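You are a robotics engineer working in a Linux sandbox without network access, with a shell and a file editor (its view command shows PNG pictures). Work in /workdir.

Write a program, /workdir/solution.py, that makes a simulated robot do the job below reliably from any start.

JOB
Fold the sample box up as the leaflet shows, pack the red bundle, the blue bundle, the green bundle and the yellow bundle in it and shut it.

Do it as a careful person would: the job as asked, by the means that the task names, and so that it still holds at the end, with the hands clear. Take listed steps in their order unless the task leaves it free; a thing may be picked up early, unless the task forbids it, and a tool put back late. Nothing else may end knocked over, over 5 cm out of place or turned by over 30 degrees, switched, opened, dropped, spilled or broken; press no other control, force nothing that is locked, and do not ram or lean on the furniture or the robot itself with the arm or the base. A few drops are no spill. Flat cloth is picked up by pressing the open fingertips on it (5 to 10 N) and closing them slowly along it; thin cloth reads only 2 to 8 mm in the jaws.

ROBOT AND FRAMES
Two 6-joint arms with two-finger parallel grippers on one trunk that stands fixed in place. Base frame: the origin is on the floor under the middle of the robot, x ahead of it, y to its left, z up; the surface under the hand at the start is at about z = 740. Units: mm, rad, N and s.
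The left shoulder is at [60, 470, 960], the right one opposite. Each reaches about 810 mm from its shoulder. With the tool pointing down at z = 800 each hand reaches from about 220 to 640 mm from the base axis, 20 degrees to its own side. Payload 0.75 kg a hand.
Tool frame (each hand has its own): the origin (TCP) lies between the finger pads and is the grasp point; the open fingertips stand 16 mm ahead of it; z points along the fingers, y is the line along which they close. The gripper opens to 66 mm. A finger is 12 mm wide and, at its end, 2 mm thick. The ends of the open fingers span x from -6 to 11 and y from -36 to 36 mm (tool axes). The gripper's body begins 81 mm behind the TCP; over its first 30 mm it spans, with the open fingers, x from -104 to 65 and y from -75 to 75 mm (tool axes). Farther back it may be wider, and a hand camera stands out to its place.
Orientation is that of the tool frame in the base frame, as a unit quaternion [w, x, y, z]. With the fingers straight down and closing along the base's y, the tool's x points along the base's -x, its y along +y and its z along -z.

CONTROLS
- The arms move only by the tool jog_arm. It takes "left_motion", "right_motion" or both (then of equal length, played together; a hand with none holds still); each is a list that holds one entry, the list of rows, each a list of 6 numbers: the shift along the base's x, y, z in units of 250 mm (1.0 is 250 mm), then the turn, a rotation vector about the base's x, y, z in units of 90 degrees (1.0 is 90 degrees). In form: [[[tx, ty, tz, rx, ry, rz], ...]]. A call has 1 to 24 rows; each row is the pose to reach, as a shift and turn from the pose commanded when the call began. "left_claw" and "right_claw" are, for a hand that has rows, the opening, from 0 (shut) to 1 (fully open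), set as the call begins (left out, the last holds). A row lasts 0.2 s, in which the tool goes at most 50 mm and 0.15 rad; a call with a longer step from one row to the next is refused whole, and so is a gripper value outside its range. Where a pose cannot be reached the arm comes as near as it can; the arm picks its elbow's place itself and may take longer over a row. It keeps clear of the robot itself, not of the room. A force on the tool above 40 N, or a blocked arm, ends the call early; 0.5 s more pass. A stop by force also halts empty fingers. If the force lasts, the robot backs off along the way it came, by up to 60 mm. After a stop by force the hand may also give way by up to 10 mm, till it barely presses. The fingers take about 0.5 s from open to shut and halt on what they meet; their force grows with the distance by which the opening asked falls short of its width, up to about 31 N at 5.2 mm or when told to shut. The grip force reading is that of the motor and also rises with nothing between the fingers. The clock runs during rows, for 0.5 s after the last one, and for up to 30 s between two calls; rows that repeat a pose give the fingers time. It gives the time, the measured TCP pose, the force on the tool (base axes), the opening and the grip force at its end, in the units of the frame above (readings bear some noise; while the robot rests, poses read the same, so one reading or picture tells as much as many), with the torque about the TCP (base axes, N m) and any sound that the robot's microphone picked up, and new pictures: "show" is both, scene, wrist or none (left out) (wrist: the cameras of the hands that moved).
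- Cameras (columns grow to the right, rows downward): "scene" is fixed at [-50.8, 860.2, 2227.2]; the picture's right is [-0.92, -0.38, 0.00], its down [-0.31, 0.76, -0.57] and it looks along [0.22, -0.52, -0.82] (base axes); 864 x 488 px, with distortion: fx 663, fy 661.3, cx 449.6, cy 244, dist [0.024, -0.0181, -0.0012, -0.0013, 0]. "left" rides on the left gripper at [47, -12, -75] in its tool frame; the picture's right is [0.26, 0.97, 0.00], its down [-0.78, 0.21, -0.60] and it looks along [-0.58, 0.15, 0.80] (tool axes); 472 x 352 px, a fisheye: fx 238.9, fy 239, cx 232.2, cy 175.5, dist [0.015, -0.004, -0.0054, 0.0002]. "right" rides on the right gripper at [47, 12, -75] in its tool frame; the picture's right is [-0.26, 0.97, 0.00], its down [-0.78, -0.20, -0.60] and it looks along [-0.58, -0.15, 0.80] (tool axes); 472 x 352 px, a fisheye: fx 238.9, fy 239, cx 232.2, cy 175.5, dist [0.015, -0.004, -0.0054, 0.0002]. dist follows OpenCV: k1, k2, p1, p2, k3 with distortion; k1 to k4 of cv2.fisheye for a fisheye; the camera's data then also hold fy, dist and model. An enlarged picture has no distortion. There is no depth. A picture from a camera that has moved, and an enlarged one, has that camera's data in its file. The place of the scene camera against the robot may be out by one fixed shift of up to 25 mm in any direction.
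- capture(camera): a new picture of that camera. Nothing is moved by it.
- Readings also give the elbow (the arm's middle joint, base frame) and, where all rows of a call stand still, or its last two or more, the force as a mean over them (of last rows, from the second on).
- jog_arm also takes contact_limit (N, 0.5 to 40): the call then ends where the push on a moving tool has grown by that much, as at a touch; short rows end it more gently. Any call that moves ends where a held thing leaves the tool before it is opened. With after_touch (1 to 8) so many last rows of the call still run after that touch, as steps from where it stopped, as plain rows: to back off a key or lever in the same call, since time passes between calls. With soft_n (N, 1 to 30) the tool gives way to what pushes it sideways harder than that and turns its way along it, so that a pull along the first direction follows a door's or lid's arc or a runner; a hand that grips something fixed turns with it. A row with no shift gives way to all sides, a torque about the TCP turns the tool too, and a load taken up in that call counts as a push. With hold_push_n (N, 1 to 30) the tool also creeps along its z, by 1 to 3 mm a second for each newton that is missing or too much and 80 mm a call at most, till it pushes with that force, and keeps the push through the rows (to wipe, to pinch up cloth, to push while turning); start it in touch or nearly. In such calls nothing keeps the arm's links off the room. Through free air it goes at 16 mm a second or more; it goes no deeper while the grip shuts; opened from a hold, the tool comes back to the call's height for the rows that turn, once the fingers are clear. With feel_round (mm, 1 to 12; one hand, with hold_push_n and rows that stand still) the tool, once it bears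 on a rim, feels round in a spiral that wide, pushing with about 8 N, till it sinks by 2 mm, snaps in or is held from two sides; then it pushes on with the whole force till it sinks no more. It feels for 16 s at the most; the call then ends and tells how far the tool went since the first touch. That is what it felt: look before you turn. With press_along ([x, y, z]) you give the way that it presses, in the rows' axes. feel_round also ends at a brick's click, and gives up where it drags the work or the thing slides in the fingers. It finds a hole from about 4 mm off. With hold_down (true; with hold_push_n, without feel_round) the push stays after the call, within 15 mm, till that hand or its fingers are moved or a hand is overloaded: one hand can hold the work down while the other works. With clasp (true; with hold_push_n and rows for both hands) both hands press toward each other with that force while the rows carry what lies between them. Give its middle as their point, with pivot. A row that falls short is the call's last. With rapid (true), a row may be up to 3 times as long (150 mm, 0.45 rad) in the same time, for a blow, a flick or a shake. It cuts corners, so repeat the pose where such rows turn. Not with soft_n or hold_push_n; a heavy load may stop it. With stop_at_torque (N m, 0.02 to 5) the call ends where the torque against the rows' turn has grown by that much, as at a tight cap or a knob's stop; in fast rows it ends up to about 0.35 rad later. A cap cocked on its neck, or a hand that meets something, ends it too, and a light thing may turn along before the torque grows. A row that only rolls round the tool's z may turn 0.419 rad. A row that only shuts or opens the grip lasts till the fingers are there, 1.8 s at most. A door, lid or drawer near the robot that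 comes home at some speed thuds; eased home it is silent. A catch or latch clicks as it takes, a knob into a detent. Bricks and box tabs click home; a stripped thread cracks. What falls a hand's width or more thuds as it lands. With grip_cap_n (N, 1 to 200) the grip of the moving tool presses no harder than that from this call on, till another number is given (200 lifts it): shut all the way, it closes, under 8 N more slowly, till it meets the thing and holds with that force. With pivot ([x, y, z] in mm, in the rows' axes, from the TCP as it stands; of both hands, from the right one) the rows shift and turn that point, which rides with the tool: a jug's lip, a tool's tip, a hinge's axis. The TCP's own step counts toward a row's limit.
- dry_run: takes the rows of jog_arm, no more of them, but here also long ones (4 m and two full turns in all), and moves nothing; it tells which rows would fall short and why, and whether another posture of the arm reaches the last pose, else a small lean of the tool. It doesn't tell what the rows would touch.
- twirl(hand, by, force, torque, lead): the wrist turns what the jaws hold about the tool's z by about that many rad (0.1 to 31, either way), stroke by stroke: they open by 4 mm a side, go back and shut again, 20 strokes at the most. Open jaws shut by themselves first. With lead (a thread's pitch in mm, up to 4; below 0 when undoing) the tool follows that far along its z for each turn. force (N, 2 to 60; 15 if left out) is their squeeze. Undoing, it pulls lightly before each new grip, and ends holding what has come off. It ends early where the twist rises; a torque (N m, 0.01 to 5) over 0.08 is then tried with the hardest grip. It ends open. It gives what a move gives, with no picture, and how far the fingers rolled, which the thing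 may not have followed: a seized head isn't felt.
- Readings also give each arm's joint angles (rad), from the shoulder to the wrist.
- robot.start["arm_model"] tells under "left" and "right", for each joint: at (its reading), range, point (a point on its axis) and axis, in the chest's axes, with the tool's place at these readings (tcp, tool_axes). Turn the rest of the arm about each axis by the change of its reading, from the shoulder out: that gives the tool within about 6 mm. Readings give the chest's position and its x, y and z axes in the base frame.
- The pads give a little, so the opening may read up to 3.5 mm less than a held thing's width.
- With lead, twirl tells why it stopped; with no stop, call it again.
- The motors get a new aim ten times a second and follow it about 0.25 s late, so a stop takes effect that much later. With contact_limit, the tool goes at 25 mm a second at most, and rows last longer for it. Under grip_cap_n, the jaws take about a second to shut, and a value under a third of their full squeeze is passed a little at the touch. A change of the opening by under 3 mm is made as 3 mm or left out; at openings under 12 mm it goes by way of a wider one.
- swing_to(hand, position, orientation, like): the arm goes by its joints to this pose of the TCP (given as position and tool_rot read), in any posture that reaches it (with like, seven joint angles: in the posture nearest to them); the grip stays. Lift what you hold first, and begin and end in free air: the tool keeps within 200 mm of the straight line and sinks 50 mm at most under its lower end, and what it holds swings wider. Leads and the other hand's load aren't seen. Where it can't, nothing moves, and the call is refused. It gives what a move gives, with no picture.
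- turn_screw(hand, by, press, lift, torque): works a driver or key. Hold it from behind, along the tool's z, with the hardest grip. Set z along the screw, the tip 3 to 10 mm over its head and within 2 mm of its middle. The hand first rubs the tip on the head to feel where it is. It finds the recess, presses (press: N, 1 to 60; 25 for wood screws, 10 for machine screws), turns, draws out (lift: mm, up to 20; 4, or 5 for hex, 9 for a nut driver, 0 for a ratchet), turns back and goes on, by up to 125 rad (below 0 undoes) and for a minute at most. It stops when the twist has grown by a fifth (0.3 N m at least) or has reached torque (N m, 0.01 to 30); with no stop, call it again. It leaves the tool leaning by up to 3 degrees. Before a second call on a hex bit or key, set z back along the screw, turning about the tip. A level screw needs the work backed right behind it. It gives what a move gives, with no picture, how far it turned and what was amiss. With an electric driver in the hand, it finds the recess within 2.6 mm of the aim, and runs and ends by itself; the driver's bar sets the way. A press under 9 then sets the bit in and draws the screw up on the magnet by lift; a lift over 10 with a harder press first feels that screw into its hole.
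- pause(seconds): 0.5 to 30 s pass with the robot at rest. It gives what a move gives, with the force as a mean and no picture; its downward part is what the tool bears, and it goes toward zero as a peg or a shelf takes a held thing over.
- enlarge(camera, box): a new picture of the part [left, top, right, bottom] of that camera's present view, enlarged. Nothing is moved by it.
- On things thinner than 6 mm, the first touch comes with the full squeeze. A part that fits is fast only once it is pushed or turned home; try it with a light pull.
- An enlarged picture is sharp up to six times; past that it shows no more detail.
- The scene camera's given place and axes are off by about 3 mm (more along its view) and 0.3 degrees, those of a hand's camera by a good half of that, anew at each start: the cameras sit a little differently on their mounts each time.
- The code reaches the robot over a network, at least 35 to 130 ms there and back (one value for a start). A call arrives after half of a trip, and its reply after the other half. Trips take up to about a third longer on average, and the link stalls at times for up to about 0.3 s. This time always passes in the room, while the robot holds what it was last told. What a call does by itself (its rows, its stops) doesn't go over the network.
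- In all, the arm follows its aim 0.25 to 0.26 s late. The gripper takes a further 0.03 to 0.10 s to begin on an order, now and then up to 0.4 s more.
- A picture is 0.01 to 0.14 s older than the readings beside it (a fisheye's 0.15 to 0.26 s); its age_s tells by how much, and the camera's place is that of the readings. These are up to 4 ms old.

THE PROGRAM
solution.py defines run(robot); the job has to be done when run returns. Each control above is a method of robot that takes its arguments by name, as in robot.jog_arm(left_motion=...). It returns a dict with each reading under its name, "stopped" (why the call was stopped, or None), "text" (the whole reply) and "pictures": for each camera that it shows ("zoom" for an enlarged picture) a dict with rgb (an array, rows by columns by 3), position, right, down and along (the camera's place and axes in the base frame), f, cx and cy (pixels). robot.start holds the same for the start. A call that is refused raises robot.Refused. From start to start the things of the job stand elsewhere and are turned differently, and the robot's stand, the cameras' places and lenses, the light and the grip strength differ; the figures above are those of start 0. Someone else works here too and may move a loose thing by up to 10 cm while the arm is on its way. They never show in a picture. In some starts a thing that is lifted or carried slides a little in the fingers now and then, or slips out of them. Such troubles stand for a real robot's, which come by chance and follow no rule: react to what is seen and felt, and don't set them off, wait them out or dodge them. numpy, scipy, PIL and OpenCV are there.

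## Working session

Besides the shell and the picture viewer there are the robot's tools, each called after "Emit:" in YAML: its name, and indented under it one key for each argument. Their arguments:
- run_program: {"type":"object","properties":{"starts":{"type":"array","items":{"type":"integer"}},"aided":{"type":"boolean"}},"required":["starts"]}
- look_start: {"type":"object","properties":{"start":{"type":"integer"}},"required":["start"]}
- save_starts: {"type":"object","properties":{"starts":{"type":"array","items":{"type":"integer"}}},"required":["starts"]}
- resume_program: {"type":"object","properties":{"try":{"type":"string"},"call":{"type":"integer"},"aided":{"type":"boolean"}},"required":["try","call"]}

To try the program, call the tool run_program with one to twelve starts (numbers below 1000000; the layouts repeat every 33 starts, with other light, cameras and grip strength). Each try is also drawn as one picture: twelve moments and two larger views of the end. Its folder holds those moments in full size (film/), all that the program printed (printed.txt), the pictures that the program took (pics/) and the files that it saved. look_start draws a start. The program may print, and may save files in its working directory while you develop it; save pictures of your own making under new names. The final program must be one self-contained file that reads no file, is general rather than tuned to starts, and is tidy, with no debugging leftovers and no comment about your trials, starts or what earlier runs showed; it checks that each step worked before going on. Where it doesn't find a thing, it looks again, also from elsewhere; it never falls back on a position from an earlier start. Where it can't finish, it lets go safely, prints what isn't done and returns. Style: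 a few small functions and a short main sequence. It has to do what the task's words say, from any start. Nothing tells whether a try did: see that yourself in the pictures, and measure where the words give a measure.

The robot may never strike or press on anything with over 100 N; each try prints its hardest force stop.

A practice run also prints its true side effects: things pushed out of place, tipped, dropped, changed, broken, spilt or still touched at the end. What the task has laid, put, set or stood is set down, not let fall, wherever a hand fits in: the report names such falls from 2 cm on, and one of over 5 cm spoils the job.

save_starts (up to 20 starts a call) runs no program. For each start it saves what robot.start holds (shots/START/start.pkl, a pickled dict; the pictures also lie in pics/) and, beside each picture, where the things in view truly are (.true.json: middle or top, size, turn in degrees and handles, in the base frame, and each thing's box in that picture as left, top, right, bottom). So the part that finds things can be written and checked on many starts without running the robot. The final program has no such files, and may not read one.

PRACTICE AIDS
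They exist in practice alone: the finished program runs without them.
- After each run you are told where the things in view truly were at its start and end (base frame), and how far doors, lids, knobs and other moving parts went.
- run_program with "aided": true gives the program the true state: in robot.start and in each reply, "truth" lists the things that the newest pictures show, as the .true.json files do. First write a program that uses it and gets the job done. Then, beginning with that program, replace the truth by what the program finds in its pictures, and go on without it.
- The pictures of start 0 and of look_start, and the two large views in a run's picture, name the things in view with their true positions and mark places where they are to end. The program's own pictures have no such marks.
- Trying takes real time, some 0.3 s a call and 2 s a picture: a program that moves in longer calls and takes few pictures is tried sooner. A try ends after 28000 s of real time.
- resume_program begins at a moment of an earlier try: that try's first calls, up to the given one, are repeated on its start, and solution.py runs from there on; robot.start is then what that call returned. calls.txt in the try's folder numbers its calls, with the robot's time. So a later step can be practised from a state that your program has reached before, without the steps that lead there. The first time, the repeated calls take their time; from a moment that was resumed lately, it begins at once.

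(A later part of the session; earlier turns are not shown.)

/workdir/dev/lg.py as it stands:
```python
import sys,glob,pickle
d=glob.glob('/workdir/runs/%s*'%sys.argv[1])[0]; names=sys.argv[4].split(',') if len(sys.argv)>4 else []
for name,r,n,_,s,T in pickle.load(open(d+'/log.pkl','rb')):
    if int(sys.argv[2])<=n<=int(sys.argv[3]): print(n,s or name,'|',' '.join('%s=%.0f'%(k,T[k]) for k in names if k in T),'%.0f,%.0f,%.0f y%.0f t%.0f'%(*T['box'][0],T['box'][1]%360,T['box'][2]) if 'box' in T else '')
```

```bash
cd /workdir/dev; cat ops.py
```

```text
UPRIGHT=A([0,-1,0],[-1,0,0],[0,0,-1]).T
DEPTH={'LS':49.3,'RS':49.3,'LW':41,'RW':41,'IW':46.8,'FL':40.7}
HOLD_BEHIND=(45,22,3)
def hand(arm,lean=0,turn=0):
    """The axes of a hand that leans back toward its own end of the box. It closes along x, or along y when turned by 90."""
    return Rx(arm.end*lean)@Rz(arm.end*turn+90-90*arm.end)@UPRIGHT
def outward(panel): return A(*PANELS[panel][2],0)
def panel_axes(angles,panel,along):
    """A point of a panel's crease, the way from it to the panel's edge, and the panel's inner normal."""
    x,y=PANELS[panel][1]; R,t=panel_frames(angles)[panel]
    return R@(A(along,y,0) if outward(panel)[1] else A(x,along,0))+t,R@outward(panel),R[:,2]
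def drag(job,goal,force=12):
    """Slide the box over the mat under two shut fingertips."""
    start=job.box.place; stages=[Box(start+u*place_gap(goal,start),job.box.side) for u in np.linspace(0,1,4)]
    def cost(spot): return max(max(300-x,x-490,0) for x in(b.world(spot)[0] for b in stages))+0.1*norm(spot[:2]-[0,230*(spot[1]>150)])
    spots={arm:min([A(x,y,3) for x in(0,-35,35,-70,70) for y in rows],key=cost) for arm,rows in((job.front,(-15,)),(job.back,(230,200,165)))}
    for arm in spots: job.finger(arm,hand(arm,22))
    job.approach({arm:(p,hand(arm,22)) for arm,p in spots.items()},dict.fromkeys(spots,0))
    job.go({arm:[(p+10*UP,hand(arm,22))] for arm,p in spots.items()})
    job.go({arm:[(p,hand(arm,22)),(p,hand(arm,22),-force*UP)] for arm,p in spots.items()},step=10)
    way={arm:stages[-1].world(p)-stages[0].world(p) for arm,p in spots.items()}
    job.move({arm:[(*b.at(p,hand(arm,22))[:2],force*(0.6*way[arm]/max(norm(way[arm]),2)-UP)) for b in stages] for arm,p in spots.items()},step=12)
    job.box.put(stages[-1].place); job.go({arm:[(p,hand(arm,22),-force*UP)] for arm,p in spots.items()})
def place_gap(goal,place):
    return A(goal[0]-place[0],goal[1]-place[1],(goal[2]-place[2]+np.pi)%(2*np.pi)-np.pi)
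def crimp(job,tasks,roll=42):
    """Start flat panels: pinch from the crease's inner side to the panel's edge and roll the hand inward. tasks: arm -> (panel, along, turn)."""
    out={arm:outward(panel) for arm,(panel,_,_) in tasks.items()}; axes={arm:hand(arm,0,turn) for arm,(_,_,turn) in tasks.items()}
    depth={arm:DEPTH[panel] for arm,(panel,_,_) in tasks.items()}; push=dict.fromkeys(tasks,13.)
    spot={arm:panel_axes({},panel,along)[0]-11*out[arm] for arm,(panel,along,_) in tasks.items()}
    def go(*steps,**options):
        job.go({arm:[(A(*spot[arm][:2],z),Rv(np.cross(out[arm],UP)*(np.radians(tilt)-3.5/(depth[arm]+14)))@axes[arm],-load*push[arm]*UP-pull*out[arm]) for z,tilt,load,pull in steps] for arm in tasks},**options)
    def pivot(width):
        for arm in tasks: job.finger(arm,axes[arm],-out[arm],width(arm)); spot[arm]=job.aim(arm)
    for arm in tasks: job.finger(arm,axes[arm],-out[arm],depth[arm]+16.7)
    go((70,0,0,0),jaws={arm:depth[arm]+16.7 for arm in tasks},grip_cap_n=200)
    go((20,0,0,0),(8,0,0,0),(2.5,0,0,0),(2.5,0,1,0),step=15)
    pivot(lambda arm:depth[arm]+9); go((2.5,0,1,0),jaws={arm:depth[arm]-14 for arm in tasks},grip_cap_n=13,hold=4)
    for tilts in((1,1),(2,3),(5,8),(12,16,20),(24,28),(roll,)):
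        for arm in tasks: push[arm]=np.clip(push[arm]+0.6*(24.5-job.reply[arm.name+'_contact_force'][2]),12,28)
        if tilts[0]>20: pivot(lambda arm:arm.width+3)
        go(*[(2.5,tilt,1,min(tilt,3)) for tilt in tilts])
    job.pause(3); go((2.5,roll/2,.6,0))
    go((4,roll/2,0,0),(14,roll/2,0,0),jaws={arm:arm.width+12 for arm in tasks}); go((70,0,0,0),step=15)
def edge_contact(angles,panel,along,below=13):
    """Where a fingertip stands that pushes a panel by its edge, and the push that gives unit torque."""
    crease,way,normal=panel_axes(angles,panel,along); depth=DEPTH[panel]
    if normal[2]<0.11: return crease+(depth-below)*way-1.5*normal,normal/(depth-below)
    edge=crease+depth*way-1.5*normal; out=unit(way*[1,1,0]); below=min(below,edge[2]-4); push=unit(UP*min(0.3,normal[2])-out)
    return edge-below*(UP+0.114*out),push/(depth*max(push@normal,0.6))
def fold(job,arm,panel,along,R,holder,spot,top,torque=200):
    """Push a started panel round its crease to the angle top, hold it there so that it takes a set, and let it spring back."""
    def contact(angle): return edge_contact({**job.box.ang,panel:angle},panel,along)
    now=start=job.box.ang[panel]; angles=np.arange(start-4,top+25); places=A(*[contact(angle)[0] for angle in angles]); effort=torque
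    job.finger(arm,R,outward(panel),40); job.finger(holder,hand(holder,35)); first=contact(start)[0]+8*outward(panel)
    job.approach({arm:(first,R),holder:(spot,hand(holder,35))},{arm:40,holder:50}); job.press(holder,(*spot,3),hand(holder,35))
    job.go({arm:[(first,R)]},step=15)
    for i in range(22):
        aim=min(now+16,top); point,push=contact(aim)
        job.go({arm:[(point,R,push*effort*min(1,(aim-start)/(0.7*start+10)))]},step=8)
        here=job.box.local(arm.pose(arm.q)[0]); now=max(start,angles[norm(places-here,axis=1).argmin()])
        if now>top-2.5 or effort>=2.2*torque: break
        if i: effort=np.clip(effort+0.25*((point-here)@unit(push))/norm(push),0.4*torque,(2.2 if aim==top else 1.3)*torque)
    job.pause(4)
    print('   fold',panel,round(start),round(now),round(effort),i,tt(job.reply,[panel]))#dev
    job.go({arm:[(contact(angle)[0],R,contact(angle)[1]*effort*load) for angle,load in zip(np.linspace(now,now*0.45,8),np.linspace(1,-1,8).clip(0))]},step=12)
    job.rise([arm]); job.box.ang[panel]=0.65*(now-14.5)
def fold_ear(job,arm,ear,holder,top,torque=80):
    """Bring an ear round from outside with one finger, overbend it with the other, then stand its side wall up again."""
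    x,y=np.sign(PANELS[ear][1]); start=job.box.ang[ear]; R=hand(arm,35); spot=(-25*x,-15*y,3); holding=hand(holder,30)
    def contact(angle,effort=0,gap=0):
        crease,way,normal=panel_axes({**job.box.ang,ear:angle},ear,x*110); p=crease+42*way-(1.5+4.5*abs(normal[1])+gap)*normal
        return A(*p[:2],max(p[2],15)),R,normal*effort/42
    def use(side): job.finger(arm,R,(side,0,0),62); arm.point[0]=2.5
    def go(*poses,step): job.go({arm:list(poses)},step=step)
    use(x); job.finger(holder,holding); job.approach({arm:contact(start,0,9)[:2],holder:(spot,holding)},{arm:62,holder:50})
    job.press(holder,spot,holding); go(contact(start,0,9),step=15)
    go(*[contact(angle,torque) for angle in np.linspace(start,92,10)],step=6); job.pause(1.5)
    clear=A(contact(35,0,5)[0][0],156*y,contact(35,0,5)[0][2]); go(contact(75),contact(55),contact(35,0,5),(clear,R),step=12)
    use(-x); go((A(64*x,*clear[1:]),R),contact(50,0,6),contact(65,torque*.3),contact(80,torque*.5),contact(95,torque*.6),step=10)
    go(*[contact(angle,torque*.7) for angle in np.linspace(105,top,5)],step=6); job.pause(3)
    go(*[contact(angle) for angle in np.linspace(top-10,75,5)],step=10); job.rise([arm],66); use(x)
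    upright=(A(95.5*x,45*y,36),R,(-2*x,0,0)); go((A(122*x,45*y,66),R),(A(120*x,45*y,36),R),upright,upright,step=12)
    go((A(112*x,45*y,36),R),step=8); job.rise([arm]); job.box.ang[ear]=0.65*(top-14.5)
def lift_front(job):
    """Raise the front wall by the inner wall's edge."""
    arm,holder=job.front,job.back; R=hand(arm,0,90)
    def contact(bend,effort=0):
        point,push=edge_contact({'FW':np.interp(bend,(17,45,135),(0,5,86)),'WT':np.interp(bend,(17,45),(0,9)),'IW':np.interp(bend,(17,45),(17,31))},'IW',-25)
        return point,hand(arm,np.interp(bend,(100,135),(0,10)),90),push*effort
    job.finger(arm,R,(0,-1,0),56); job.finger(holder,hand(holder,35)); first=contact(17)[0]
    job.approach({arm:(first,R),holder:(HOLD_BEHIND[:2],hand(holder,35))},{arm:56,holder:30}); job.press(holder,HOLD_BEHIND,hand(holder,35))
    job.go({arm:[(first-[0,8,0],R)]},step=15); job.go({arm:[(first,R,(0,4,0))]},step=5)
    job.go({arm:[contact(bend,np.interp(bend,(17,130),(130,100))) for bend in np.linspace(17,135,16)]},step=8); job.pause(3)
    job.go({arm:[contact(bend) for bend in range(125,60,-12)]},step=12); job.rise([arm],110); job.box.ang.update(FW=46,WT=1,IW=19)
def roll_front(job):
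    """Roll the wall top and the inner wall over the ears and pinch the double wall shut."""
    arm,holder=job.front,job.back; R=hand(arm,0,90); start=[job.box.ang[n] for n in('FW','WT','IW')]
    def contact(front,top,inner,depth,effort=0,tilt=0,down=0):
        crease,way,normal=panel_axes({'FW':front,'WT':top,'IW':inner},'IW',-25)
        return crease+depth*way-2.5*normal,Rx(tilt)@R,normal*effort/(depth+6)-down*UP
    job.finger(arm,R,(0,1,0),62); job.finger(holder,hand(holder,35)); first,tilted,_=contact(*start,18,0,30)
    job.approach({arm:(first-[0,45,0],tilted),holder:(HOLD_BEHIND[:2],hand(holder,35))},{arm:62,holder:30},120); job.press(holder,HOLD_BEHIND,hand(holder,35))
    job.go({arm:[(first-[0,30,0],tilted)]},step=15)
    for part in([(*start,18,0,30),(70,8,26,18,60,30),(86,10,30,18,90,25)],[(88,25,38,17,180,20),(88,40,44,16,200,15)],[(88,55,46,15,220,8),(88,70,46,15,220)],[(89,85,46,15,220)],[(89,85,46,28,200),(89,85,50,39,200)]):
        job.go({arm:[contact(*c) for c in part]},step=6,hold=3)
    for inner,width in((52,50),(55,38),(60,28),(70,20),(80,14),(90,0)):
        job.finger(arm,R,(0,1,0),max(width,9)); job.go({arm:[contact(90,88,inner,37,200*(width>30),0,4)]},jaws={arm:width},step=8,hold=2)
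    job.finger(arm,R)
    for y,z,width,down,hold in((-82,15,24,0,3),(-82,8,24,10,3),(-86,8,0,3,6)):
        job.go({arm:[((-25,y,z),R,-down*UP)]},jaws={arm:width},step=8,hold=hold)
        print('   pinch',arm.width,tt(job.reply,['FW','WT','IW']))#dev
    job.go({arm:[((-25,-87,10),R)]},jaws={arm:25},hold=3); job.rise([arm],110)
    job.box.ang.update(FW=90,WT=72,IW=107)
def lock_front(job,squeeze):
    """Stroke the double wall downward so that its tabs click into their slots, then press the wall top flat."""
    arm=job.front
    def go(x,z,R,down=0,**options): job.go({arm:[((x,-87.5,z),R,-down*UP)]},**options)
    R=hand(arm,0,90); job.finger(arm,R); job.approach({arm:((-25,-87.5),R)},{arm:34})
    go(-25,26,R,step=15); go(-25,26,R,jaws={arm:0},grip_cap_n=squeeze,hold=6)
    for z,down in((24,8),(20,14),(14,squeeze+8),(10,0)): go(-25,z,R,down,step=4,hold=1)
    go(-25,10,R,jaws={arm:25},hold=3); job.rise([arm],80)
    R=hand(arm); job.finger(arm,R); job.approach({arm:((0,-87.5),R)},{arm:60},80); go(0,60,R,step=15)
    for down in(5,12,17,0): go(0,52,R,down,step=8,hold=3)
    job.box.ang.update(FW=90,WT=90,IW=90)
def lift_lid(job):
    """Take the lid by a wing and stand the back wall up."""
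    arm,holder=job.back,job.front
    def grip(angle,pull=0,above=0):
        crease,way,_=panel_axes({'BW':min(angle,88),'LD':min(angle/3,10)+max(angle-88,0),'RW':90},'RW',232)
        return crease+(17+above)*way,hand(arm,30-0.62*angle),pull*way
    arm.point=A(2.5,0,0); job.finger(holder,hand(holder,35))
    job.approach({arm:grip(0)[:2],holder:((-10,-10),hand(holder,35))},{arm:30,holder:50}); job.press(holder,(-10,-10,3),hand(holder,35))
    job.go({arm:[grip(0)]},step=15); job.go({arm:[grip(0)]},jaws={arm:0},hold=3)
    job.go({arm:[grip(angle,1.5) for angle in range(5,91,5)]},step=15); job.pause(3)
    job.go({arm:[grip(angle) for angle in range(80,45,-10)]},step=15); job.go({arm:[grip(50)]},jaws={arm:30},hold=2)
    job.go({arm:[grip(50,0,45)]},step=15); job.box.ang.update(BW=35,LD=3)
def swing_lid(job):
    """Push the lid over from behind until it is just ajar, while the other hand holds the front wall and then waits before it."""
    arm,holder=job.back,job.front; start=max(18,job.box.ang['BW']+job.box.ang['LD']-25)
    def swing(angle,force=0,depth=None):
        wall=min(angle-3,89); crease,way,normal=panel_axes({'BW':wall,'LD':angle-wall},'LD',15); lean=np.interp(angle,(60,150),(55,40))
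        depth=depth or np.interp(angle,(120,160),(155,125)); gap=1.5+max(0,(173-depth)*np.tan(np.radians(109-lean-angle)))*(angle<80)
        return crease+depth*way-gap*normal,hand(arm,lean),force*normal*(angle>50)
    holding=hand(holder,35); job.finger(holder,holding); arm.point=A(-2,0,0); first=swing(start,0,200)
    job.go({arm:[(A(15,first[0][1],job.box.height()+50),first[1])],holder:[((-35,-88,110),holding)]},jaws={arm:50,holder:40},grip_cap_n=200)
    job.press(holder,(-35,-88,52),holding,10); job.go({arm:[first,swing(start)]},step=20)
    job.go({arm:[swing(angle,1.5) for angle in np.linspace(start+7,130,14)]},step=18)
    job.go({holder:[(p,holding) for p in((-35,-88,54),(-35,-100,62),(-20,-150,100))]+[((0,-140,130),hand(holder,48,90))]},step=20)
    job.go({arm:[swing(angle,1.5) for angle in range(137,158,5)]},step=15)
def tuck_flap(job,bend=109):
    """Take the lid's front edge between open fingers, bend the flap in against a finger behind the box, and roll the hand to press the lid home."""
    arm,backer=job.front,job.back; rest=np.clip(job.box.ang['FL']-4,55,65); more=0
    def tuck(ajar,part,width,force=0,gap=0):
        job.finger(arm,hand(arm,48,90),-UP,width); arm.point[0]=2.5
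        crease,way,normal=panel_axes({'BW':90,'LD':90-ajar,'FL':rest+part*(bend-rest)},'FL',0)
        return crease+(24+2*part)*way-(1.5+gap)*normal,hand(arm,48,90),force*normal
    def behind(y=93,z=42,force=0): return (0,y,z),hand(backer,50),(0,-force,0)
    def measured(which): return job.box.local(which.pose(which.q)[0])[1]
    job.go({arm:[tuck(22,0,43,0,22)]},jaws={arm:43}); job.go({arm:[tuck(22,0,43,1)]},step=8)
    job.go({backer:[behind(-10,135),behind(60,130),behind(115,80),behind(110)]},step=25); job.go({backer:[behind(force=0.7)]},step=8)
    for ajar,part,width in((21,.3,43),(20,.55,38),(19,.75,34),(18,.9,30),(17,1,30),(16,1,30),(14,1,30),(12,1,30),(10.5,1,30)):
        force=np.clip(1+part+more,0,6); pose=tuck(ajar,part,width,force); job.go({arm:[pose],backer:[behind(force=force)]},jaws={arm:width},step=5,hold=1)
        shift=measured(backer)-93; lag=pose[0][1]+shift-measured(arm); more+=0.12*lag
        if lag>7: raise Failed('the flap does not give')
    rolling=((-82,57,38,0),(-85,56,25,0),(-88,55,10,1),(-88,52,0,2),(-88,52,0,7))
    job.go({arm:[((0,y+shift,z),hand(arm,lean,90),-down*UP) for y,z,lean,down in rolling],backer:[behind(force=1)]},jaws={arm:34},step=6,hold=8)
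    job.go({arm:[((0,shift-88,z),hand(arm,0,90)) for z in(54,130)],backer:[behind(110),behind(130,130)]},step=10); job.box.ang.update(BW=88,LD=93,FL=87)
```

```bash
cd /workdir/dev; cat pack.py main.py dbg.py
```

```text
LOOKOUTS=[(290,340,230),(480,300,200),(300,490,200),(500,440,200),(380,200,200),(560,220,170)]
EASY_REACH=600
SLOTS_IN_BOX=[(41,-33),(-41,-33),(41,35),(-41,35)]
def bearing(arm,xy): return np.degrees(np.arctan2(*(xy-arm.shoulder)[::-1]))
def reaching(arm,xy,z,twist=0):
    """A pose that points down, leaning only as far as the reach demands, twisted from the line to the shoulder."""
    way=A(*(xy-arm.shoulder),0); lean=np.arcsin(np.clip((norm(way)-565+max(z-80,0)/4)/216,0,0.7))
    return A(*xy,TABLE+z),Rv(lean*np.cross(unit(way),UP))@Rz(bearing(arm,xy)+twist)@DOWN
def twist_for(arm,xy,axis):
    """The twist that sets the jaws across that axis and keeps the hand's bulk away from the leaflet."""
    twist=(axis-bearing(arm,xy)+90)%180-90; x,y,_=A(*xy,0)+Rz(bearing(arm,xy)+twist)@[120,0,0]
    return np.clip(twist-np.copysign(180,twist),-165,165) if x>640 and abs(y)<330 else twist
def route(job,arm,xy,z,twist=0):
    """A way to that place that passes over the box."""
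    arm.point=A(2.5,0,0); here=arm.pose(arm.goal)[0]; rim=job.box.rim(); path=[]
    for u in np.linspace(0,1,9):
        x,y,height,turn=A(*here[:2],here[2]-TABLE,arm.sign*np.degrees(arm.goal[5]))*(1-u)+A(*xy,z,twist)*u
        over=(rim[:,2]-TABLE+30-1.5*np.maximum(norm(rim[:,:2]-[x,y],axis=1)-90,0)).max()
        path.append(reaching(arm,A(x,y),max(height,over,50),turn))
    return path
def note(job,views):
    """Record where these views show free mat and bundles; of two sightings the nearer counts."""
    found={}
    for view in views:
        job.mat|=view.from_above(view.mat)>0.9
        for colour,seen in bundles_in(view).items():
            if seen[3]<min(650,found.get(colour,[np.inf])[-1]) and (job.mat|(shadow(job.box)>0))[norm(GRID-seen[:2],axis=2)<80].mean()>0.2: found[colour]=seen
    job.bundles.update(found)
    if len(views)!=2 or found: print('   seen',bt(job.reply,found))#dev
    return found
def survey(job,colours):
    """Look over both ends of the mat, from more places while one of these bundles is missing."""
    views=[]
    for x,y,z in LOOKOUTS:
        views+=job.views({arm:route(job,arm,A(x,arm.sign*y),z) for arm in job.arms},jaws=dict.fromkeys(job.arms,66))
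        if len(views)>4 and set(colours)<=set(note(job,views)): return
    raise Failed('a bundle was not found')
def hover(job,colour,heights=(100,)):
    """Bring the nearer hand over a bundle and down through these heights; at each, its own camera must confirm the bundle's place."""
    level=0
    for _ in range(9):
        *xy,axis,_=job.bundles[colour]; xy=A(*xy); arm,idle=sorted(job.arms,key=lambda arm:norm(xy-arm.shoulder))
        far=not level and norm(xy-arm.shoulder)>EASY_REACH; back=70*far*unit(xy-arm.shoulder); twist=0 if far else twist_for(arm,xy,axis)
        if level: paths={arm:[reaching(arm,xy,heights[level],twist)]}
        else: paths={arm:route(job,arm,xy-back,heights[0],twist),idle:route(job,idle,A(300,idle.sign*400),200)}
        seen=note(job,job.views(paths,jaws=dict.fromkeys(job.arms,66))[:1]).get(colour)
        confirmed=seen is not None and norm(seen[:2]-xy)<15 and(far or abs(sind(seen[2]-axis))<0.25)
        if confirmed and(far or level==len(heights)-1): return arm,seen[:2],seen[2],far
        if seen is None and not level: survey(job,[colour])
        level=level+1 if confirmed else 0
    raise Failed(f'the {colour} bundle was not found')
def free_spot(job,arm,colour):
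    """The nearest place on the mat, in easy reach, that is clear of the other bundles and of the box's work."""
    distance=norm(GRID-arm.shoulder,axis=2); free=~widened(~job.mat,40)&~job.reserved&(distance>220)&(distance<545)&(GRID[...,0]>270)
    for other in job.bundles.keys()-{colour}: free&=norm(GRID-job.bundles[other][:2],axis=2)>110
    if not free.any(): raise Failed(f'there is no room for the {colour} bundle')
    return GRID[free][norm(GRID[free]-job.bundles[colour][:2],axis=1).argmin()]
def draw_near(job,arm,colour):
    """Slide a bundle under the fingertips to a free place in easy reach."""
    xy=job.bundles[colour][:2]; goal=free_spot(job,arm,colour); push=A(*2.5*unit(goal-xy),-5); job.move({arm:[reaching(arm,xy,45)]},jaws={arm:20},step=20)
    job.move({arm:[reaching(arm,xy,24),(*reaching(arm,xy,24),-5*UP)]+[(*reaching(arm,p,24),push) for p in np.linspace(xy,goal,5)]},step=10)
    job.rise([arm]); job.bundles[colour][:2]=goal
def take(job,colour):
    """Grip a bundle across its band and lift it; one that lies too far out is first drawn nearer."""
    for _ in range(4):
        arm,xy,axis,far=hover(job,colour,(100,38))
        if not far: break
        draw_near(job,arm,colour)
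    else: raise Failed(f'the {colour} bundle is out of reach')
    grip=reaching(arm,xy,6,twist_for(arm,xy,axis)); job.move({arm:[(grip[0]+30*UP,grip[1])]})
    job.move({arm:[grip]},step=5,contact_limit=14); job.move({arm:[grip]},jaws={arm:0},grip_cap_n=18,hold=6)
    print('   grip',arm.width)#dev
    if not 38<arm.width<52: raise Failed(f'the {colour} bundle was missed')
    job.rise([arm],50)
    return arm
def set_down(job,arm,colour,xy,axis,floor=0):
    """Carry the held bundle to a place, allow for how it sits in the jaws, and set it down."""
    twist=twist_for(arm,xy,axis); view,=job.views({arm:route(job,arm,xy,50,twist)}); tip,R=arm.pose(arm.q)
    if arm.width<15: raise Failed(f'the {colour} bundle slipped out')
    seen=bundles_in(view,tip[2]-TABLE+17).get(colour)
    print('   held',seen if seen is None else (A(*seen[:2],tip[2])-tip)@R,arm.width)#dev
    shift=0 if seen is None else np.clip((seen[:2]-tip[:2])@R[:2,0],-25,25)*R[:2,0]; top=max(tip[2]-TABLE,50)
    job.move({arm:[reaching(arm,xy-shift,z,twist) for z in(top,floor+25,floor+6)]},step=12,hold=1)
    job.move({arm:[reaching(arm,xy-shift,floor+6,twist)]},jaws={arm:arm.width+11},hold=2); job.rise([arm],top)
    job.bundles[colour]=A(*xy,axis,0)
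STATIONS={'far side':(375,50),'tray':(400,50),'lid':(395,150),'packing':(388,8)}
def station(job,name):
    x,y=STATIONS[name]; return A(x,job.box.side*y,np.pi*(job.box.side>0))
def achieve(job,what,done,action,at=None,tries=3,**looking):
    """Do an action, with the box at a station, and look at the result, until it is done."""
    for attempt in range(tries):
        if done(): return
        if at: move_box(job,at)
        print(NCALL[0],what,attempt)#dev
        try: action(attempt)
        except Failed as why: print(f'{what}: {why}'); job.let_go()
        job.look(**looking)
    if not done(): raise Failed(what)
def move_box(job,name):
    goal=station(job,name)
    achieve(job,f'moving the box to the {name} station',lambda:norm(place_gap(goal,job.box.place)*[1,0.6,200])<12,lambda _:drag(job,goal),tries=5)
def clear_bundles(job):
    """Find the bundles and set aside those that lie where the blank has to go."""
    survey(job,BANDS); first=job.box.place
    places=[first+u*place_gap(station(job,'far side'),first) for u in(.35,.7,1)]+[station(job,'tray'),station(job,'packing')]
    job.reserved=widened(np.any([shadow(Box(place)) for place in places],0),68)
    for colour in sorted(BANDS,key=lambda colour:-abs(job.bundles[colour][1])):
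        def clear(): return not job.reserved[norm(GRID-job.bundles[colour][:2],axis=2)<CELL].all()
        def park(_):
            arm=take(job,colour); set_down(job,arm,colour,free_spot(job,arm,colour),0); hover(job,colour)
        achieve(job,f'setting the {colour} bundle aside',clear,park)
    job.look()
def start_creases(job):
    """Raise the outer panels' edges off the mat, so that a fingertip gets behind them."""
    for at,near,far in(('far side',('LS',-65,0),('LW',265,0)),('tray',('RS',-55,0),('RW',245,0)),('tray',('IW',0,90),('FL',0,90))):
        def left(): return {arm:task for arm,task in((job.front,near),(job.back,far)) if job.box.ang[task[0]]<9}
        achieve(job,'starting the creases',lambda:not left(),lambda _:crimp(job,left(),42-2*(near[2]>0)),at,**{near[0]:(0,36),far[0]:(0,36)})
def fold_sides(job):
    """Stand both side walls up; the mat bends their ears outward on the way."""
    for side,ears,arm,holder in(('LS',('LF','LB'),job.front,job.back),('RS',('RF','RB'),job.back,job.front)):
        def fold_side(again):
            fold(job,arm,side,0,hand(arm,35),holder,(-35*outward(side)[0],0),156+5*again); job.box.ang.update(dict.fromkeys(ears,-33))
        achieve(job,'folding the sides up',lambda:job.box.ang[side]>87,fold_side,'tray',focus=0,**{side:(5,115)},**dict.fromkeys(ears,(-60,20)))
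def fold_ears(job,ears=('LF','RF','LB','RB')):
    """Fold the ears in; the back ones a little farther, or the back wall would jam under them."""
    for ear in ears:
        arm,holder,top,least=(job.front,job.back,148,72) if ear[1]=='F' else(job.back,job.front,157,79)
        achieve(job,'folding the ears in',lambda:job.box.ang[ear]>least,lambda again:fold_ear(job,arm,ear,holder,top+3*again),'tray',focus=0,**{ear:(-50,110)})
def close_front(job):
    achieve(job,'raising the front wall',lambda:job.box.ang['FW']>30,lambda _:lift_front(job),'tray',focus=-30,FW=(0,70),IW=(5,45))
    clicks=job.clicks; achieve(job,'rolling the front wall over',lambda:job.box.ang['FW']>80,lambda _:roll_front(job),'tray',focus=-30,guesses=(dict(FW=50,WT=55,IW=42),{}),FW=(20,92))
    achieve(job,'locking the front wall',lambda:job.clicks>=clicks+2 and job.box.ang['WT']>80,lambda again:lock_front(job,9+4*again),'tray',focus=-30,LB=(50,110),RB=(50,110))
    fold_ears(job,('LB','RB'))
def fold_lid_edges(job):
    arm,holder=job.back,job.front
    for wing in('LW','RW'):
        spot=(-35*outward(wing)[0],225)
        achieve(job,'folding the wings in',lambda:job.box.ang[wing]>89,lambda again:fold(job,arm,wing,240,hand(arm,35),holder,spot,160+4*again),'lid',focus=230,**{wing:(5,120)})
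    achieve(job,'folding the flap in',lambda:job.box.ang['FL']>55,lambda again:fold(job,arm,'FL',0,hand(arm,0,90),holder,(0,175),106+6*again),'lid',focus=230,FL=(5,100))
def raise_back(job):
    achieve(job,'raising the back wall',lambda:job.box.ang['BW']>22,lambda _:lift_lid(job),'packing',BW=(0,70),LD=(-10,50))
def packed(job):
    """The places in the box's frame of the bundles that the last look showed inside it."""
    seen={colour:job.box.local(A(*place[:2],TABLE))[:2] for colour,place in note(job,job.views_of_box).items()}
    return {colour:xy for colour,xy in seen.items() if np.abs(xy).max()<80}
def pack(job):
    job.reserved=widened(shadow(job.box)>0,75)
    for colour in BANDS:
        def pack_one(_):
            taken=packed(job).values(); arm=take(job,colour)
            free=[job.box.world(A(*slot,0))[:2] for slot in SLOTS_IN_BOX if all(norm(xy-slot)>35 for xy in taken)]
            if not free: raise Failed('there is no room left in the box')
            slot=min(free,key=lambda xy:arm.sign*-xy[1]-0.2*xy[0]); set_down(job,arm,colour,slot,np.degrees(job.box.place[2]),3)
        achieve(job,f'packing the {colour} bundle',lambda:colour in packed(job),pack_one,tries=4,focus=0)
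def shut(job):
    """Shut the lid and see that it stays down."""
    pressed=[]
    def angle(): return job.box.ang['BW']+job.box.ang['LD']
    def close_lid(_):
        pressed.clear()
        if angle()<150: swing_lid(job)
        tuck_flap(job); pressed.append(True)
    achieve(job,'shutting the lid',lambda:pressed and angle()>168,close_lid,tries=4,focus=0,guesses=(dict(BW=51,LD=48,FL=62),dict(BW=88,LD=93,FL=87)),BW=(25,91),LD=(0,100))
STEPS=[Job.begin,clear_bundles,start_creases,fold_sides,fold_ears,close_front,fold_lid_edges,raise_back,pack,shut]
import builtins, pickle, base64, time, zlib, sys
np.set_printoptions(precision=1, suppress=True, linewidth=200)
def print(*a,**k):
    with open('out.txt','a') as f: builtins.print(*a,file=f)
SHORT={'right side':'RS','left side':'LS','right front ear':'RF','left front ear':'LF','right back ear':'RB','left back ear':'LB','front wall':'FW','wall top':'WT','inner wall':'IW','back wall':'BW','lid':'LD','right lid wing':'RW','left lid wing':'LW','lid flap':'FL'}
JOB=[None]; DEC=[0]
def truth(r):
    T={}; flip=hasattr(JOB[0],'box') and JOB[0].box.side<0
    for t in r.get('truth',[]):
        if t['name']=='sample box': T['box']=(t['centre'],t['yaw'],t['tilt'])
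        n=SHORT.get(t['name'][11:])
        if n: T[{'L':'R','R':'L'}[n[0]]+n[1] if flip and n[0] in 'LR' and n!='LD' else n]=t['now']
    return T
def tt(r,names=HINGES):
    T=truth(r); return ' '.join(f'{k}={T[k]:.{DEC[0]}f}' for k in names if k in T)+(' %.0f,%.0f,%.0f y%.0f t%.0f'%(*T['box'][0],T['box'][1]%360,T['box'][2]) if 'box' in T else '')
def bt(r,found):
    B=[t for t in r.get('truth',[]) if t['name']=='bundle']; s=''
    for c,f in found.items():
        s+=' %s %.0f,%.0f,%.0f'%(c[0],f[0],f[1],f[2]%180)
        if B:
            t=min(B,key=lambda t:norm(t['centre'][:2]-f[:2])); s+='(%.0f,%.0f,%.0f)'%(*(f[:2]-t['centre'][:2]),(f[2]-t['yaw']+90)%180-90)
    return s
NCALL=[0]; LOG=[]; VERB=[0]; LOOKS=[]; TRUST=[1]
def state(g):
    d={k:v for k,v in vars(g).items() if k not in('robot','reply','views_of_box','arms','front','back','box')}
    return zlib.compress(pickle.dumps(dict(d=d,arms=[vars(a) for a in g.arms],box=vars(g.box) if hasattr(g,'box') else None,n=NCALL[0])))
def restore(robot):
    S=pickle.loads(zlib.decompress(base64.b64decode(CK))); g=Job.__new__(Job); vars(g).update(S['d']); g.robot=robot; g.arms=[]
    for v in S['arms']: a=Arm.__new__(Arm); vars(a).update(v); g.arms.append(a)
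    g.box=Box.__new__(Box); vars(g.box).update(S['box']); g.front,g.back=g.arms[::g.box.side]; g.read(robot.start); NCALL[0]=S['n']; JOB[0]=g
    return g
PARTS=[((-25,25),(-75,75),(-115,-90)),((40,62),(-35,35),(-108,-88)),((-117,-45),(-21,21),(-152,-112)),((-30,30),(-40,40),(-215,-115)),((-12,15),(-45,45),(-90,-45))]
PTS=np.array([[x,y,z] for b in PARTS for x in np.linspace(*b[0],4) for y in np.linspace(*b[1],7) for z in np.linspace(*b[2],4)])
def clearance(g):
    F=[]
    for a in g.arms:
        p,R=a.pose(a.q); F.append((p-R@a.point,R))
    best=1e9
    for (p,R),(q,Q) in(F,F[::-1]):
        X=(PTS@R.T+p-q)@Q
        for b in PARTS:
            b=np.array(b); best=min(best,norm(X-np.clip(X,b[:,0],b[:,1]),axis=1).min())
    return best
_call=Rig.call
def _c(self,name,**k):
    if NCALL[0] and hasattr(self,'box') and name=='pause': LOG[-1][3]=state(self)
    r=_call(self,name,**k); NCALL[0]+=1; s=''
    if hasattr(self,'box') and name=='jog_arm':
        for a in self.arms:
            if a.name+'_motion' in k:
                p=a.pose(a.q)[0]; B=self.box.B
                s+='%s %.1f,%.1f,%.1f e %.1f,%.1f,%.1f F %.0f,%.0f,%.0f w%.0f  '%(a.name[0],*self.box.local(p),*((p-a.pose(a.goal)[0])@B),*(A(*r[a.name+'_contact_force'])@B),a.width)
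        if clearance(self)<5: print('   CLOSE',NCALL[0],round(clearance(self)))
    LOG.append([name,{a:b for a,b in r.items() if a not in('pictures','text')},NCALL[0],None,s,truth(r)])
    snd=[l for l in r.get('text','').split('\n') if l.startswith('heard')]
    if snd: print('   SOUND',NCALL[0],snd)
    return r
Rig.call=_c
_move=Rig.move
def _m(self,*a,**k):
    if NCALL[0] and LOG and hasattr(self,'box'): LOG[-1][3]=state(self)
    return _move(self,*a,**k)
Rig.move=_m
def looked(job,keep,before,ranges):
    box=job.box; T={**LOG[-2][5],**truth(job.reply)}; s='   look %d %.0f,%.0f,%.1f'%(NCALL[0],*box.place[:2],np.degrees(box.place[2])%360)
    LOOKS.append(dict(n=NCALL[0],views=[(n,{**p,'rgb':cv2.imencode('.png',p['rgb'])[1]},e,ax,c) for n,p,e,ax,c in keep],before=before,ranges=ranges,side=box.side,truth=T,after=(box.place,dict(box.ang))))
    if 'box' in T: s+=' d(%.1f,%.1f,%.1f)'%(*(box.place[:2]-T['box'][0][:2]),(np.degrees(box.place[2])-T['box'][1]+180)%360-180)+(' TILT %d'%T['box'][2] if T['box'][2]>1 else '')
    for n in HINGES:
        if n in ranges or abs(T.get(n,box.ang[n])-box.ang[n])>6: s+=' %s=%.0f'%(n,box.ang[n])+('/%.0f'%T[n] if n in T else '')
        if TRUST[0]==0 and n in T: box.ang[n]=T[n]
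    print(s)
VIEWS=[]
_views=Rig.views
def _v(self,paths,**o):
    V=_views(self,paths,**o)
    if sys._getframe(1).f_code.co_name not in('look','calibrate'): VIEWS.append(dict(n=NCALL[0],views=[(v.arm.name,{**v.pic,'rgb':cv2.imencode('.png',v.pic['rgb'])[1]},v.eye,v.axes,v.arm.cast) for v in V],truth=self.reply.get('truth',[])))
    return V
Rig.views=_v
FIRST=[0]; LAST=[99]
def run(robot):
    t0=time.time()
    if FIRST[0]: job=restore(robot); LOG.append([0,0,NCALL[0],None,'',{}])
    else: job=JOB[0]=Job(robot)
    try:
        if 'EXP' in globals(): return EXP(job)
        if FIRST[0]: job.look()
        for i,step in list(enumerate(STEPS))[FIRST[0]:LAST[0]]:
            print('==',i,step.__name__,'call',NCALL[0],'t',round(job.reply['t'])); step(job)
        print('DONE',tt(job.reply))
    except Failed as e: print('FAILED',e,tt(job.reply))
    finally:
        if hasattr(job,'box'): LOG[-1][3]=state(job)
        pickle.dump(LOG,open('log.pkl','wb')); pickle.dump(LOOKS,open('looks.pkl','wb')); pickle.dump(VIEWS,open('views.pkl','wb')); print('wall',round(time.time()-t0),'calls',NCALL[0],'t',round(job.reply['t']))
```

```bash
cd /workdir/dev; python3 lg.py 066_start38 267 325 FW,WT,IW; grep -n "" ../runs/066_start38/out.txt | tail -32 | cut -c1-200
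```

```text
267 l -23.3,-182.0,118.1 e 1.7,0.9,-1.9 F -2,1,3 w62  r 44.5,21.2,120.2 e -0.5,-0.8,0.2 F 6,10,2 w30   | FW=48 WT=1 IW=19 405,50,741 y180 t0
268 r 46.3,21.7,13.7 e 1.3,-0.3,-1.3 F 6,8,4 w30   | FW=48 WT=1 IW=19 405,50,741 y180 t0
269 r 45.5,20.7,1.6 e 0.5,-1.3,-1.4 F 2,5,22 w30   | FW=48 WT=1 IW=19 405,51,741 y179 t0
270 l -20.9,-169.3,55.8 e 4.1,-1.4,-3.3 F 6,-3,4 w62   | FW=48 WT=1 IW=19 405,51,741 y179 t0
271 l -21.4,-85.2,69.9 e 3.6,0.6,-3.4 F 6,-8,3 w62   | FW=90 WT=8 IW=26 405,51,741 y179 t0
272 l -21.8,-73.8,55.6 e 3.2,-0.2,-5.1 F 5,-6,8 w62   | FW=90 WT=49 IW=38 405,51,741 y179 t0
273 l -21.0,-77.9,42.5 e 4.0,-5.7,-6.8 F 7,-4,11 w63   | FW=86 WT=88 IW=38 405,51,741 y179 t0
274 l -20.8,-79.5,36.8 e 4.2,-7.0,-6.7 F -3,8,11 w63   | FW=88 WT=97 IW=47 405,51,741 y179 t0
275 l -26.2,-63.0,21.4 e -1.2,-7.2,-4.5 F 9,-6,5 w62   | FW=88 WT=96 IW=44 405,51,741 y179 t0
276 l -24.6,-68.8,14.9 e 0.4,-9.8,-9.1 F 5,-3,6 w51   | FW=89 WT=97 IW=54 405,51,741 y179 t0
277 l -23.8,-71.8,12.6 e 1.2,-11.4,-10.1 F 6,-7,6 w38   | FW=89 WT=97 IW=62 405,51,741 y180 t0
278 l -22.9,-68.4,15.0 e 2.1,-5.4,-5.7 F 5,-5,4 w28   | FW=89 WT=96 IW=55 405,52,741 y180 t0
279 l -24.0,-74.4,14.5 e 1.0,-5.9,-2.9 F 3,-5,10 w22   | FW=89 WT=96 IW=63 406,52,741 y180 t0
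280 l -23.7,-77.7,14.3 e 1.3,-3.1,-0.8 F -6,5,8 w22   | FW=89 WT=95 IW=65 406,52,741 y180 t0
281 l -24.3,-80.9,14.3 e 0.7,0.0,0.5 F -7,9,1 w21   | FW=89 WT=92 IW=69 406,52,741 y180 t0
282 l -23.2,-83.8,14.9 e 1.8,-1.8,-0.1 F 11,-12,4 w24   | FW=89 WT=96 IW=63 406,52,741 y180 t0
283 l -23.6,-82.4,6.6 e 1.4,-0.4,-1.4 F 5,-5,16 w26   | FW=90 WT=96 IW=62 406,52,741 y180 t0
284 l -24.3,-86.5,7.9 e 0.7,-0.5,-0.1 F -3,2,-1 w18   | FW=89 WT=80 IW=87 406,52,741 y180 t0
285 l -22.9,-85.9,8.7 e 2.1,1.1,-1.3 F -11,11,-6 w26   | FW=88 WT=82 IW=80 406,52,741 y180 t0
286 l -24.1,-88.1,107.9 e 0.9,-1.1,-2.1 F 1,0,-6 w25   | FW=51 WT=56 IW=43 406,52,741 y180 t0
287 l -27.0,-87.7,109.2 e 0.5,-0.7,-0.8 F -1,1,-6 w25  r 45.9,16.2,103.4 e 0.9,-0.1,-4.3 F 0,1,-6 w30   | FW=51 WT=56 IW=43 406,52,742 y180 t0
288 l -46.5,-175.0,148.9 e 2.9,0.2,-1.1 F -6,4,-3 w66  r 48.2,115.1,148.2 e -1.2,-0.1,-1.8 F -1,-2,-5 w66   | FW=51 WT=56 IW=43 406,52,742 y180 t0
289 l 51.1,-175.4,150.7 e 0.4,-0.6,0.7 F -9,5,-0 w66  r -51.9,116.0,149.0 e -1.2,1.2,-1.0 F 12,12,-2 w66   | FW=51 WT=56 IW=43 406,52,742 y180 t0
290 l -22.6,-149.8,118.7 e 2.4,1.0,-1.3 F -2,1,3 w62  r 45.3,22.8,117.0 e 0.3,0.8,-3.0 F -9,-10,-4 w30   | FW=51 WT=56 IW=43 406,52,742 y180 t0
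291 r 49.0,22.4,13.3 e 4.0,0.4,-1.7 F 7,9,5 w30   | FW=51 WT=56 IW=43 406,52,742 y180 t0
292 r 46.2,20.9,2.0 e 1.2,-1.1,-1.0 F 4,8,22 w30   | FW=51 WT=56 IW=43 406,52,741 y180 t0
293 l -23.3,-137.6,56.7 e 1.7,-1.8,-1.6 F 7,-4,4 w62   | FW=51 WT=56 IW=43 406,52,741 y180 t0
294 l -16.8,-79.6,69.3 e 8.2,6.1,-3.9 F 9,-7,2 w62   | FW=51 WT=56 IW=43 406,52,741 y180 t0
295 l -14.0,-77.8,44.6 e 11.0,-4.3,-16.0 F 8,-8,2 w62   | FW=50 WT=56 IW=43 406,52,741 y180 t0
296 l -17.0,-90.6,29.7 e 8.0,-18.4,-19.5 F 9,-7,3 w62   | FW=43 WT=59 IW=46 406,52,741 y180 t0
297 l -17.3,-95.9,24.0 e 7.7,-23.4,-19.5 F 4,-0,3 w62   | FW=35 WT=63 IW=50 406,52,741 y180 t0
298 l -26.3,-69.1,16.6 e -1.4,-13.3,-9.3 F 7,-8,3 w62   | FW=41 WT=56 IW=43 406,52,741 y180 t0
299 l -24.7,-76.4,10.0 e 0.3,-17.4,-14.0 F 6,-7,2 w50   | FW=47 WT=56 IW=43 406,52,741 y180 t0
300 l -25.6,-83.9,7.9 e -0.6,-23.4,-14.8 F 8,-10,4 w38   | FW=53 WT=56 IW=43 406,52,741 y179 t0
301 l -27.6,-76.0,12.6 e -2.6,-13.0,-8.1 F -1,-1,0 w19   | FW=76 WT=25 IW=20 407,49,742 y179 t0
302 l -27.7,-75.5,12.6 e -0.1,0.6,0.0 F -3,1,-0 w31  r 44.6,21.2,2.8 e -0.9,0.4,0.3 F 3,4,1 w42   | FW=65 WT=41 IW=31 405,45,741 y178 t0
303 l -26.5,-75.5,96.6 e 1.2,0.5,-3.4 F 0,-0,-6 w31  r 45.1,21.5,97.0 e -0.5,0.6,-3.0 F -1,-0,-6 w42   | FW=45 WT=43 IW=32 405,38,785 y178 t9
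304 l -28.3,-90.0,104.4 e 1.6,0.1,-3.3 F -0,-0,-6 w31  r 44.9,15.8,104.0 e -0.7,0.6,-3.7 F 0,0,-6 w42   | FW=44 WT=44 IW=32 405,37,742 y178 t0
305 l -44.9,-173.2,148.5 e 4.7,1.9,-1.5 F -5,4,-2 w66  r 48.7,115.7,149.1 e -0.9,0.6,-0.9 F -0,0,-5 w66   | FW=44 WT=44 IW=32 405,37,742 y178 t0
306 l 51.5,-173.1,149.6 e 1.1,1.8,-0.4 F -10,6,-0 w66  r -50.5,117.3,148.7 e -0.2,2.4,-1.3 F 13,12,-1 w66   | FW=44 WT=44 IW=32 405,37,742 y178 t0
307 swing_to | FW=44 WT=44 IW=32 405,37,742 y178 t0
308 swing_to | FW=44 WT=44 IW=32 405,37,742 y178 t0
309 l -22.6,-158.0,118.0 e 2.4,-0.1,-2.0 F -2,1,4 w62  r 44.6,23.3,117.5 e -0.4,1.3,-2.5 F -8,-11,-2 w30   | FW=44 WT=44 IW=32 405,37,742 y178 t0
310 r 45.9,22.4,13.7 e 0.9,0.4,-1.3 F 6,7,5 w30   | FW=44 WT=44 IW=32 405,37,742 y178 t0
311 r 45.6,21.2,2.4 e 0.6,-0.8,-0.6 F 4,6,22 w30   | FW=44 WT=44 IW=32 405,37,741 y178 t0
312 l -24.1,-144.4,53.9 e 0.9,-1.5,-2.4 F 7,-4,4 w62   | FW=44 WT=44 IW=32 405,37,741 y178 t0
313 l -18.5,-80.8,70.2 e 6.5,5.0,-3.1 F 8,-6,2 w62   | FW=55 WT=55 IW=41 405,38,741 y178 t0
314 l -15.3,-71.9,51.9 e 9.7,1.6,-8.7 F 8,-7,8 w62   | FW=55 WT=66 IW=53 405,38,741 y178 t0
315 l -14.8,-72.1,49.4 e 10.2,0.1,0.2 F 13,-7,21 w62   | FW=58 WT=55 IW=66 405,38,741 y178 t0
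316 l -15.2,-71.7,49.5 e 9.7,0.8,6.0 F 7,3,27 w62   | FW=58 WT=53 IW=68 405,38,741 y178 t0
317 l -17.0,-68.1,51.0 e 7.9,-12.3,25.1 F -8,7,3 w62   | FW=60 WT=57 IW=63 406,37,741 y178 t0
318 l -16.8,-69.0,50.4 e 0.2,-0.8,-0.5 F -3,3,1 w66  r 42.1,21.5,3.6 e -1.2,0.7,-0.0 F 1,3,0 w42   | FW=60 WT=59 IW=61 405,36,741 y178 t0
319 l -14.7,-70.0,95.9 e 2.3,-1.9,-4.1 F 0,-0,-6 w66  r 44.0,23.3,95.3 e 0.7,2.5,-4.7 F 1,0,-6 w42   | FW=51 WT=55 IW=43 404,36,742 y178 t0
320 l -18.1,-100.6,105.5 e 1.9,-1.5,-3.9 F 1,-0,-5 w66  r 44.1,18.0,104.4 e 0.8,2.8,-5.0 F 0,0,-6 w42   | FW=51 WT=55 IW=43 404,36,742 y178 t0
321 l -44.6,-177.8,146.2 e 2.2,-1.7,-3.8 F -11,7,-2 w66  r 48.3,116.8,147.2 e 1.5,0.7,-2.8 F 0,-1,-5 w66   | FW=51 WT=55 IW=43 404,36,742 y178 t0
322 l 53.7,-176.8,147.9 e 0.5,-2.9,-2.1 F -9,5,-2 w66  r -52.1,116.9,148.3 e 1.1,3.0,-1.7 F 12,11,-1 w66   | FW=51 WT=55 IW=43 404,36,742 y178 t0
323 swing_to | FW=51 WT=55 IW=43 404,36,742 y178 t0
324 swing_to | FW=51 WT=55 IW=43 404,36,742 y178 t0
39:   fold LS 17 149 440 12 LS=159 416,50,741 y180 t0
40:   look 150 407,50,179.9 d(-9.3,0.5,-0.1) LS=91/92 LF=-34/-35 LB=-34/-35
41:150 folding the sides up 0
42:   fold RS 23 155 309 12 RS=155 418,51,741 y179 t0
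43:   look 173 410,51,179.2 d(-8.3,0.2,0.2) RS=90/91 RF=-29/-30 RB=-28/-30
44:== 4 fold_ears call 173 t 340
45:173 folding the ears in 0
46:   look 191 409,53,179.6 d(-8.7,0.8,0.6) LF=83/84
47:191 folding the ears in 0
48:   look 209 410,53,179.6 d(-8.2,1.2,0.6) RF=86/87
49:209 folding the ears in 0
50:   look 227 410,50,178.9 d(-8.7,1.0,-0.1) LB=87/88
51:227 folding the ears in 0
52:   look 245 411,49,179.0 d(-8.4,-0.0,0.0) RB=90/94
53:== 5 close_front call 245 t 513
54:245 raising the front wall 0
55:   look 258 412,50,178.9 d(-8.5,0.2,-0.1) FW=48/48 IW=21/19
56:258 moving the box to the tray station 0
57:   look 266 396,50,179.7 d(-8.9,-0.1,-0.3)
58:266 rolling the front wall over 0
59:   pinch 23.8 FW=89 WT=96 IW=63 406,52,741 y180 t0
60:   pinch 25.5 FW=90 WT=96 IW=62 406,52,741 y180 t0
61:   pinch 18.5 FW=89 WT=80 IW=87 406,52,741 y180 t0
62:   look 289 397,53,179.8 d(-8.6,0.6,-0.2) FW=52/51
63:289 rolling the front wall over 1
64:rolling the front wall over: stopped in row 3 (left hand): the held thing left the tool; the commanded pose is now the measured one
65:   look 308 396,39,178.7 d(-8.8,1.5,0.7) FW=45/44 WT=54/44 IW=41/32
66:308 rolling the front wall over 2
67:rolling the front wall over: stopped in row 3 (left hand): the force on the tool passed its limit at 40 N (the readings are from after the stop); the commanded pose is now the measured one
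68:   look 324 396,37,178.3 d(-8.1,1.1,0.3) FW=52/51
69:FAILED rolling the front wall over FW=51 WT=55 IW=43 BW=-0 RF=88 RB=93 LS=91 LF=88 LB=88 LW=14 404,36,742 y178 t0
70:wall 628 calls 324 t 683
```

```bash
cd /workdir/dev; cat lg.py; grep -H "pinch" ../runs/06[56]*/out.txt | cut -c9-140; ls ../runs/066_start38 ../runs/066_start38/film
```

```text
import sys,glob,pickle
d=glob.glob('/workdir/runs/%s*'%sys.argv[1])[0]; names=sys.argv[4].split(',') if len(sys.argv)>4 else []
for name,r,n,_,s,T in pickle.load(open(d+'/log.pkl','rb')):
    if int(sys.argv[2])<=n<=int(sys.argv[3]): print(n,s or name,'|',' '.join('%s=%.0f'%(k,T[k]) for k in names if k in T),'%.0f,%.0f,%.0f y%.0f t%.0f'%(*T['box'][0],T['box'][1]%360,T['box'][2]) if 'box' in T else '')
065_start33/out.txt:   pinch 23.0 FW=89 WT=89 IW=72 402,53,741 y180 t0
065_start33/out.txt:   pinch 22.4 FW=89 WT=87 IW=76 402,53,741 y180 t0
065_start33/out.txt:   pinch 8.4 FW=90 WT=71 IW=109 402,53,741 y180 t0
065_start35/out.txt:   pinch 23.2 FW=89 WT=92 IW=66 406,51,741 y181 t0
065_start35/out.txt:   pinch 24.2 FW=89 WT=86 IW=77 406,51,741 y180 t0
065_start35/out.txt:   pinch 8.2 FW=90 WT=70 IW=110 406,51,741 y180 t0
065_start37/out.txt:   pinch 24.3 FW=90 WT=70 IW=108 421,49,741 y180 t0
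065_start37/out.txt:   pinch 23.7 FW=90 WT=70 IW=108 421,49,741 y180 t0
065_start37/out.txt:   pinch 8.1 FW=90 WT=70 IW=110 422,48,741 y179 t0
065_start41/out.txt:   pinch 24.4 FW=89 WT=89 IW=67 389,53,741 y182 t0
065_start41/out.txt:   pinch 25.3 FW=89 WT=94 IW=67 389,53,741 y182 t0
065_start41/out.txt:   pinch 8.4 FW=90 WT=71 IW=109 389,53,741 y182 t0
065_start43/out.txt:   pinch 24.4 FW=90 WT=70 IW=108 409,48,741 y179 t0
065_start43/out.txt:   pinch 23.8 FW=90 WT=70 IW=108 409,48,741 y179 t0
065_start43/out.txt:   pinch 8.1 FW=90 WT=70 IW=110 410,47,741 y178 t0
065_start61/out.txt:   pinch 24.5 FW=88 WT=89 IW=68 403,-60,741 y1 t0
065_start61/out.txt:   pinch 24.8 FW=89 WT=93 IW=67 403,-60,741 y1 t0
065_start61/out.txt:   pinch 8.3 FW=90 WT=71 IW=109 403,-60,741 y1 t0
066_start37/out.txt:   pinch 24.8 FW=88 WT=87 IW=71 409,53,741 y180 t0
066_start37/out.txt:   pinch 24.8 FW=89 WT=91 IW=70 409,53,741 y180 t0
066_start37/out.txt:   pinch 8.2 FW=90 WT=71 IW=109 409,52,741 y180 t0
066_start38/out.txt:   pinch 23.8 FW=89 WT=96 IW=63 406,52,741 y180 t0
066_start38/out.txt:   pinch 25.5 FW=90 WT=96 IW=62 406,52,741 y180 t0
066_start38/out.txt:   pinch 18.5 FW=89 WT=80 IW=87 406,52,741 y180 t0
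066_start43/out.txt:   pinch 24.4 FW=90 WT=70 IW=109 408,48,741 y180 t0
066_start43/out.txt:   pinch 23.8 FW=90 WT=70 IW=108 408,48,741 y180 t0
066_start43/out.txt:   pinch 8.1 FW=90 WT=70 IW=110 408,46,741 y179 t0
066_start48/out.txt:   pinch 23.0 FW=89 WT=86 IW=73 396,59,741 y181 t0
066_start48/out.txt:   pinch 24.6 FW=89 WT=85 IW=80 397,59,741 y181 t0
066_start48/out.txt:   pinch 8.2 FW=90 WT=70 IW=110 397,59,741 y181 t0
066_start49/out.txt:   pinch 24.1 FW=89 WT=89 IW=68 398,50,741 y181 t0
066_start49/out.txt:   pinch 25.2 FW=89 WT=93 IW=68 398,50,741 y181 t0
066_start49/out.txt:   pinch 8.3 FW=90 WT=71 IW=110 398,50,741 y181 t0
066_start55/out.txt:   pinch 24.3 FW=88 WT=89 IW=68 403,54,741 y181 t0
066_start55/out.txt:   pinch 25.1 FW=89 WT=93 IW=68 403,54,741 y181 t0
066_start55/out.txt:   pinch 8.4 FW=90 WT=71 IW=109 403,54,741 y181 t0
../runs/066_start38:
calls.txt
film
film.png
log.pkl
looks.pkl
out.txt
pics
printed.txt
solution.py
views.pkl

../runs/066_start38/film:
00_0s.png
01_26s.png
02_68s.png
03_96s.png
04_124s.png
05_174s.png
06_218s.png
07_301s.png
08_376s.png
09_466s.png
10_642s.png
11_683s.png
```

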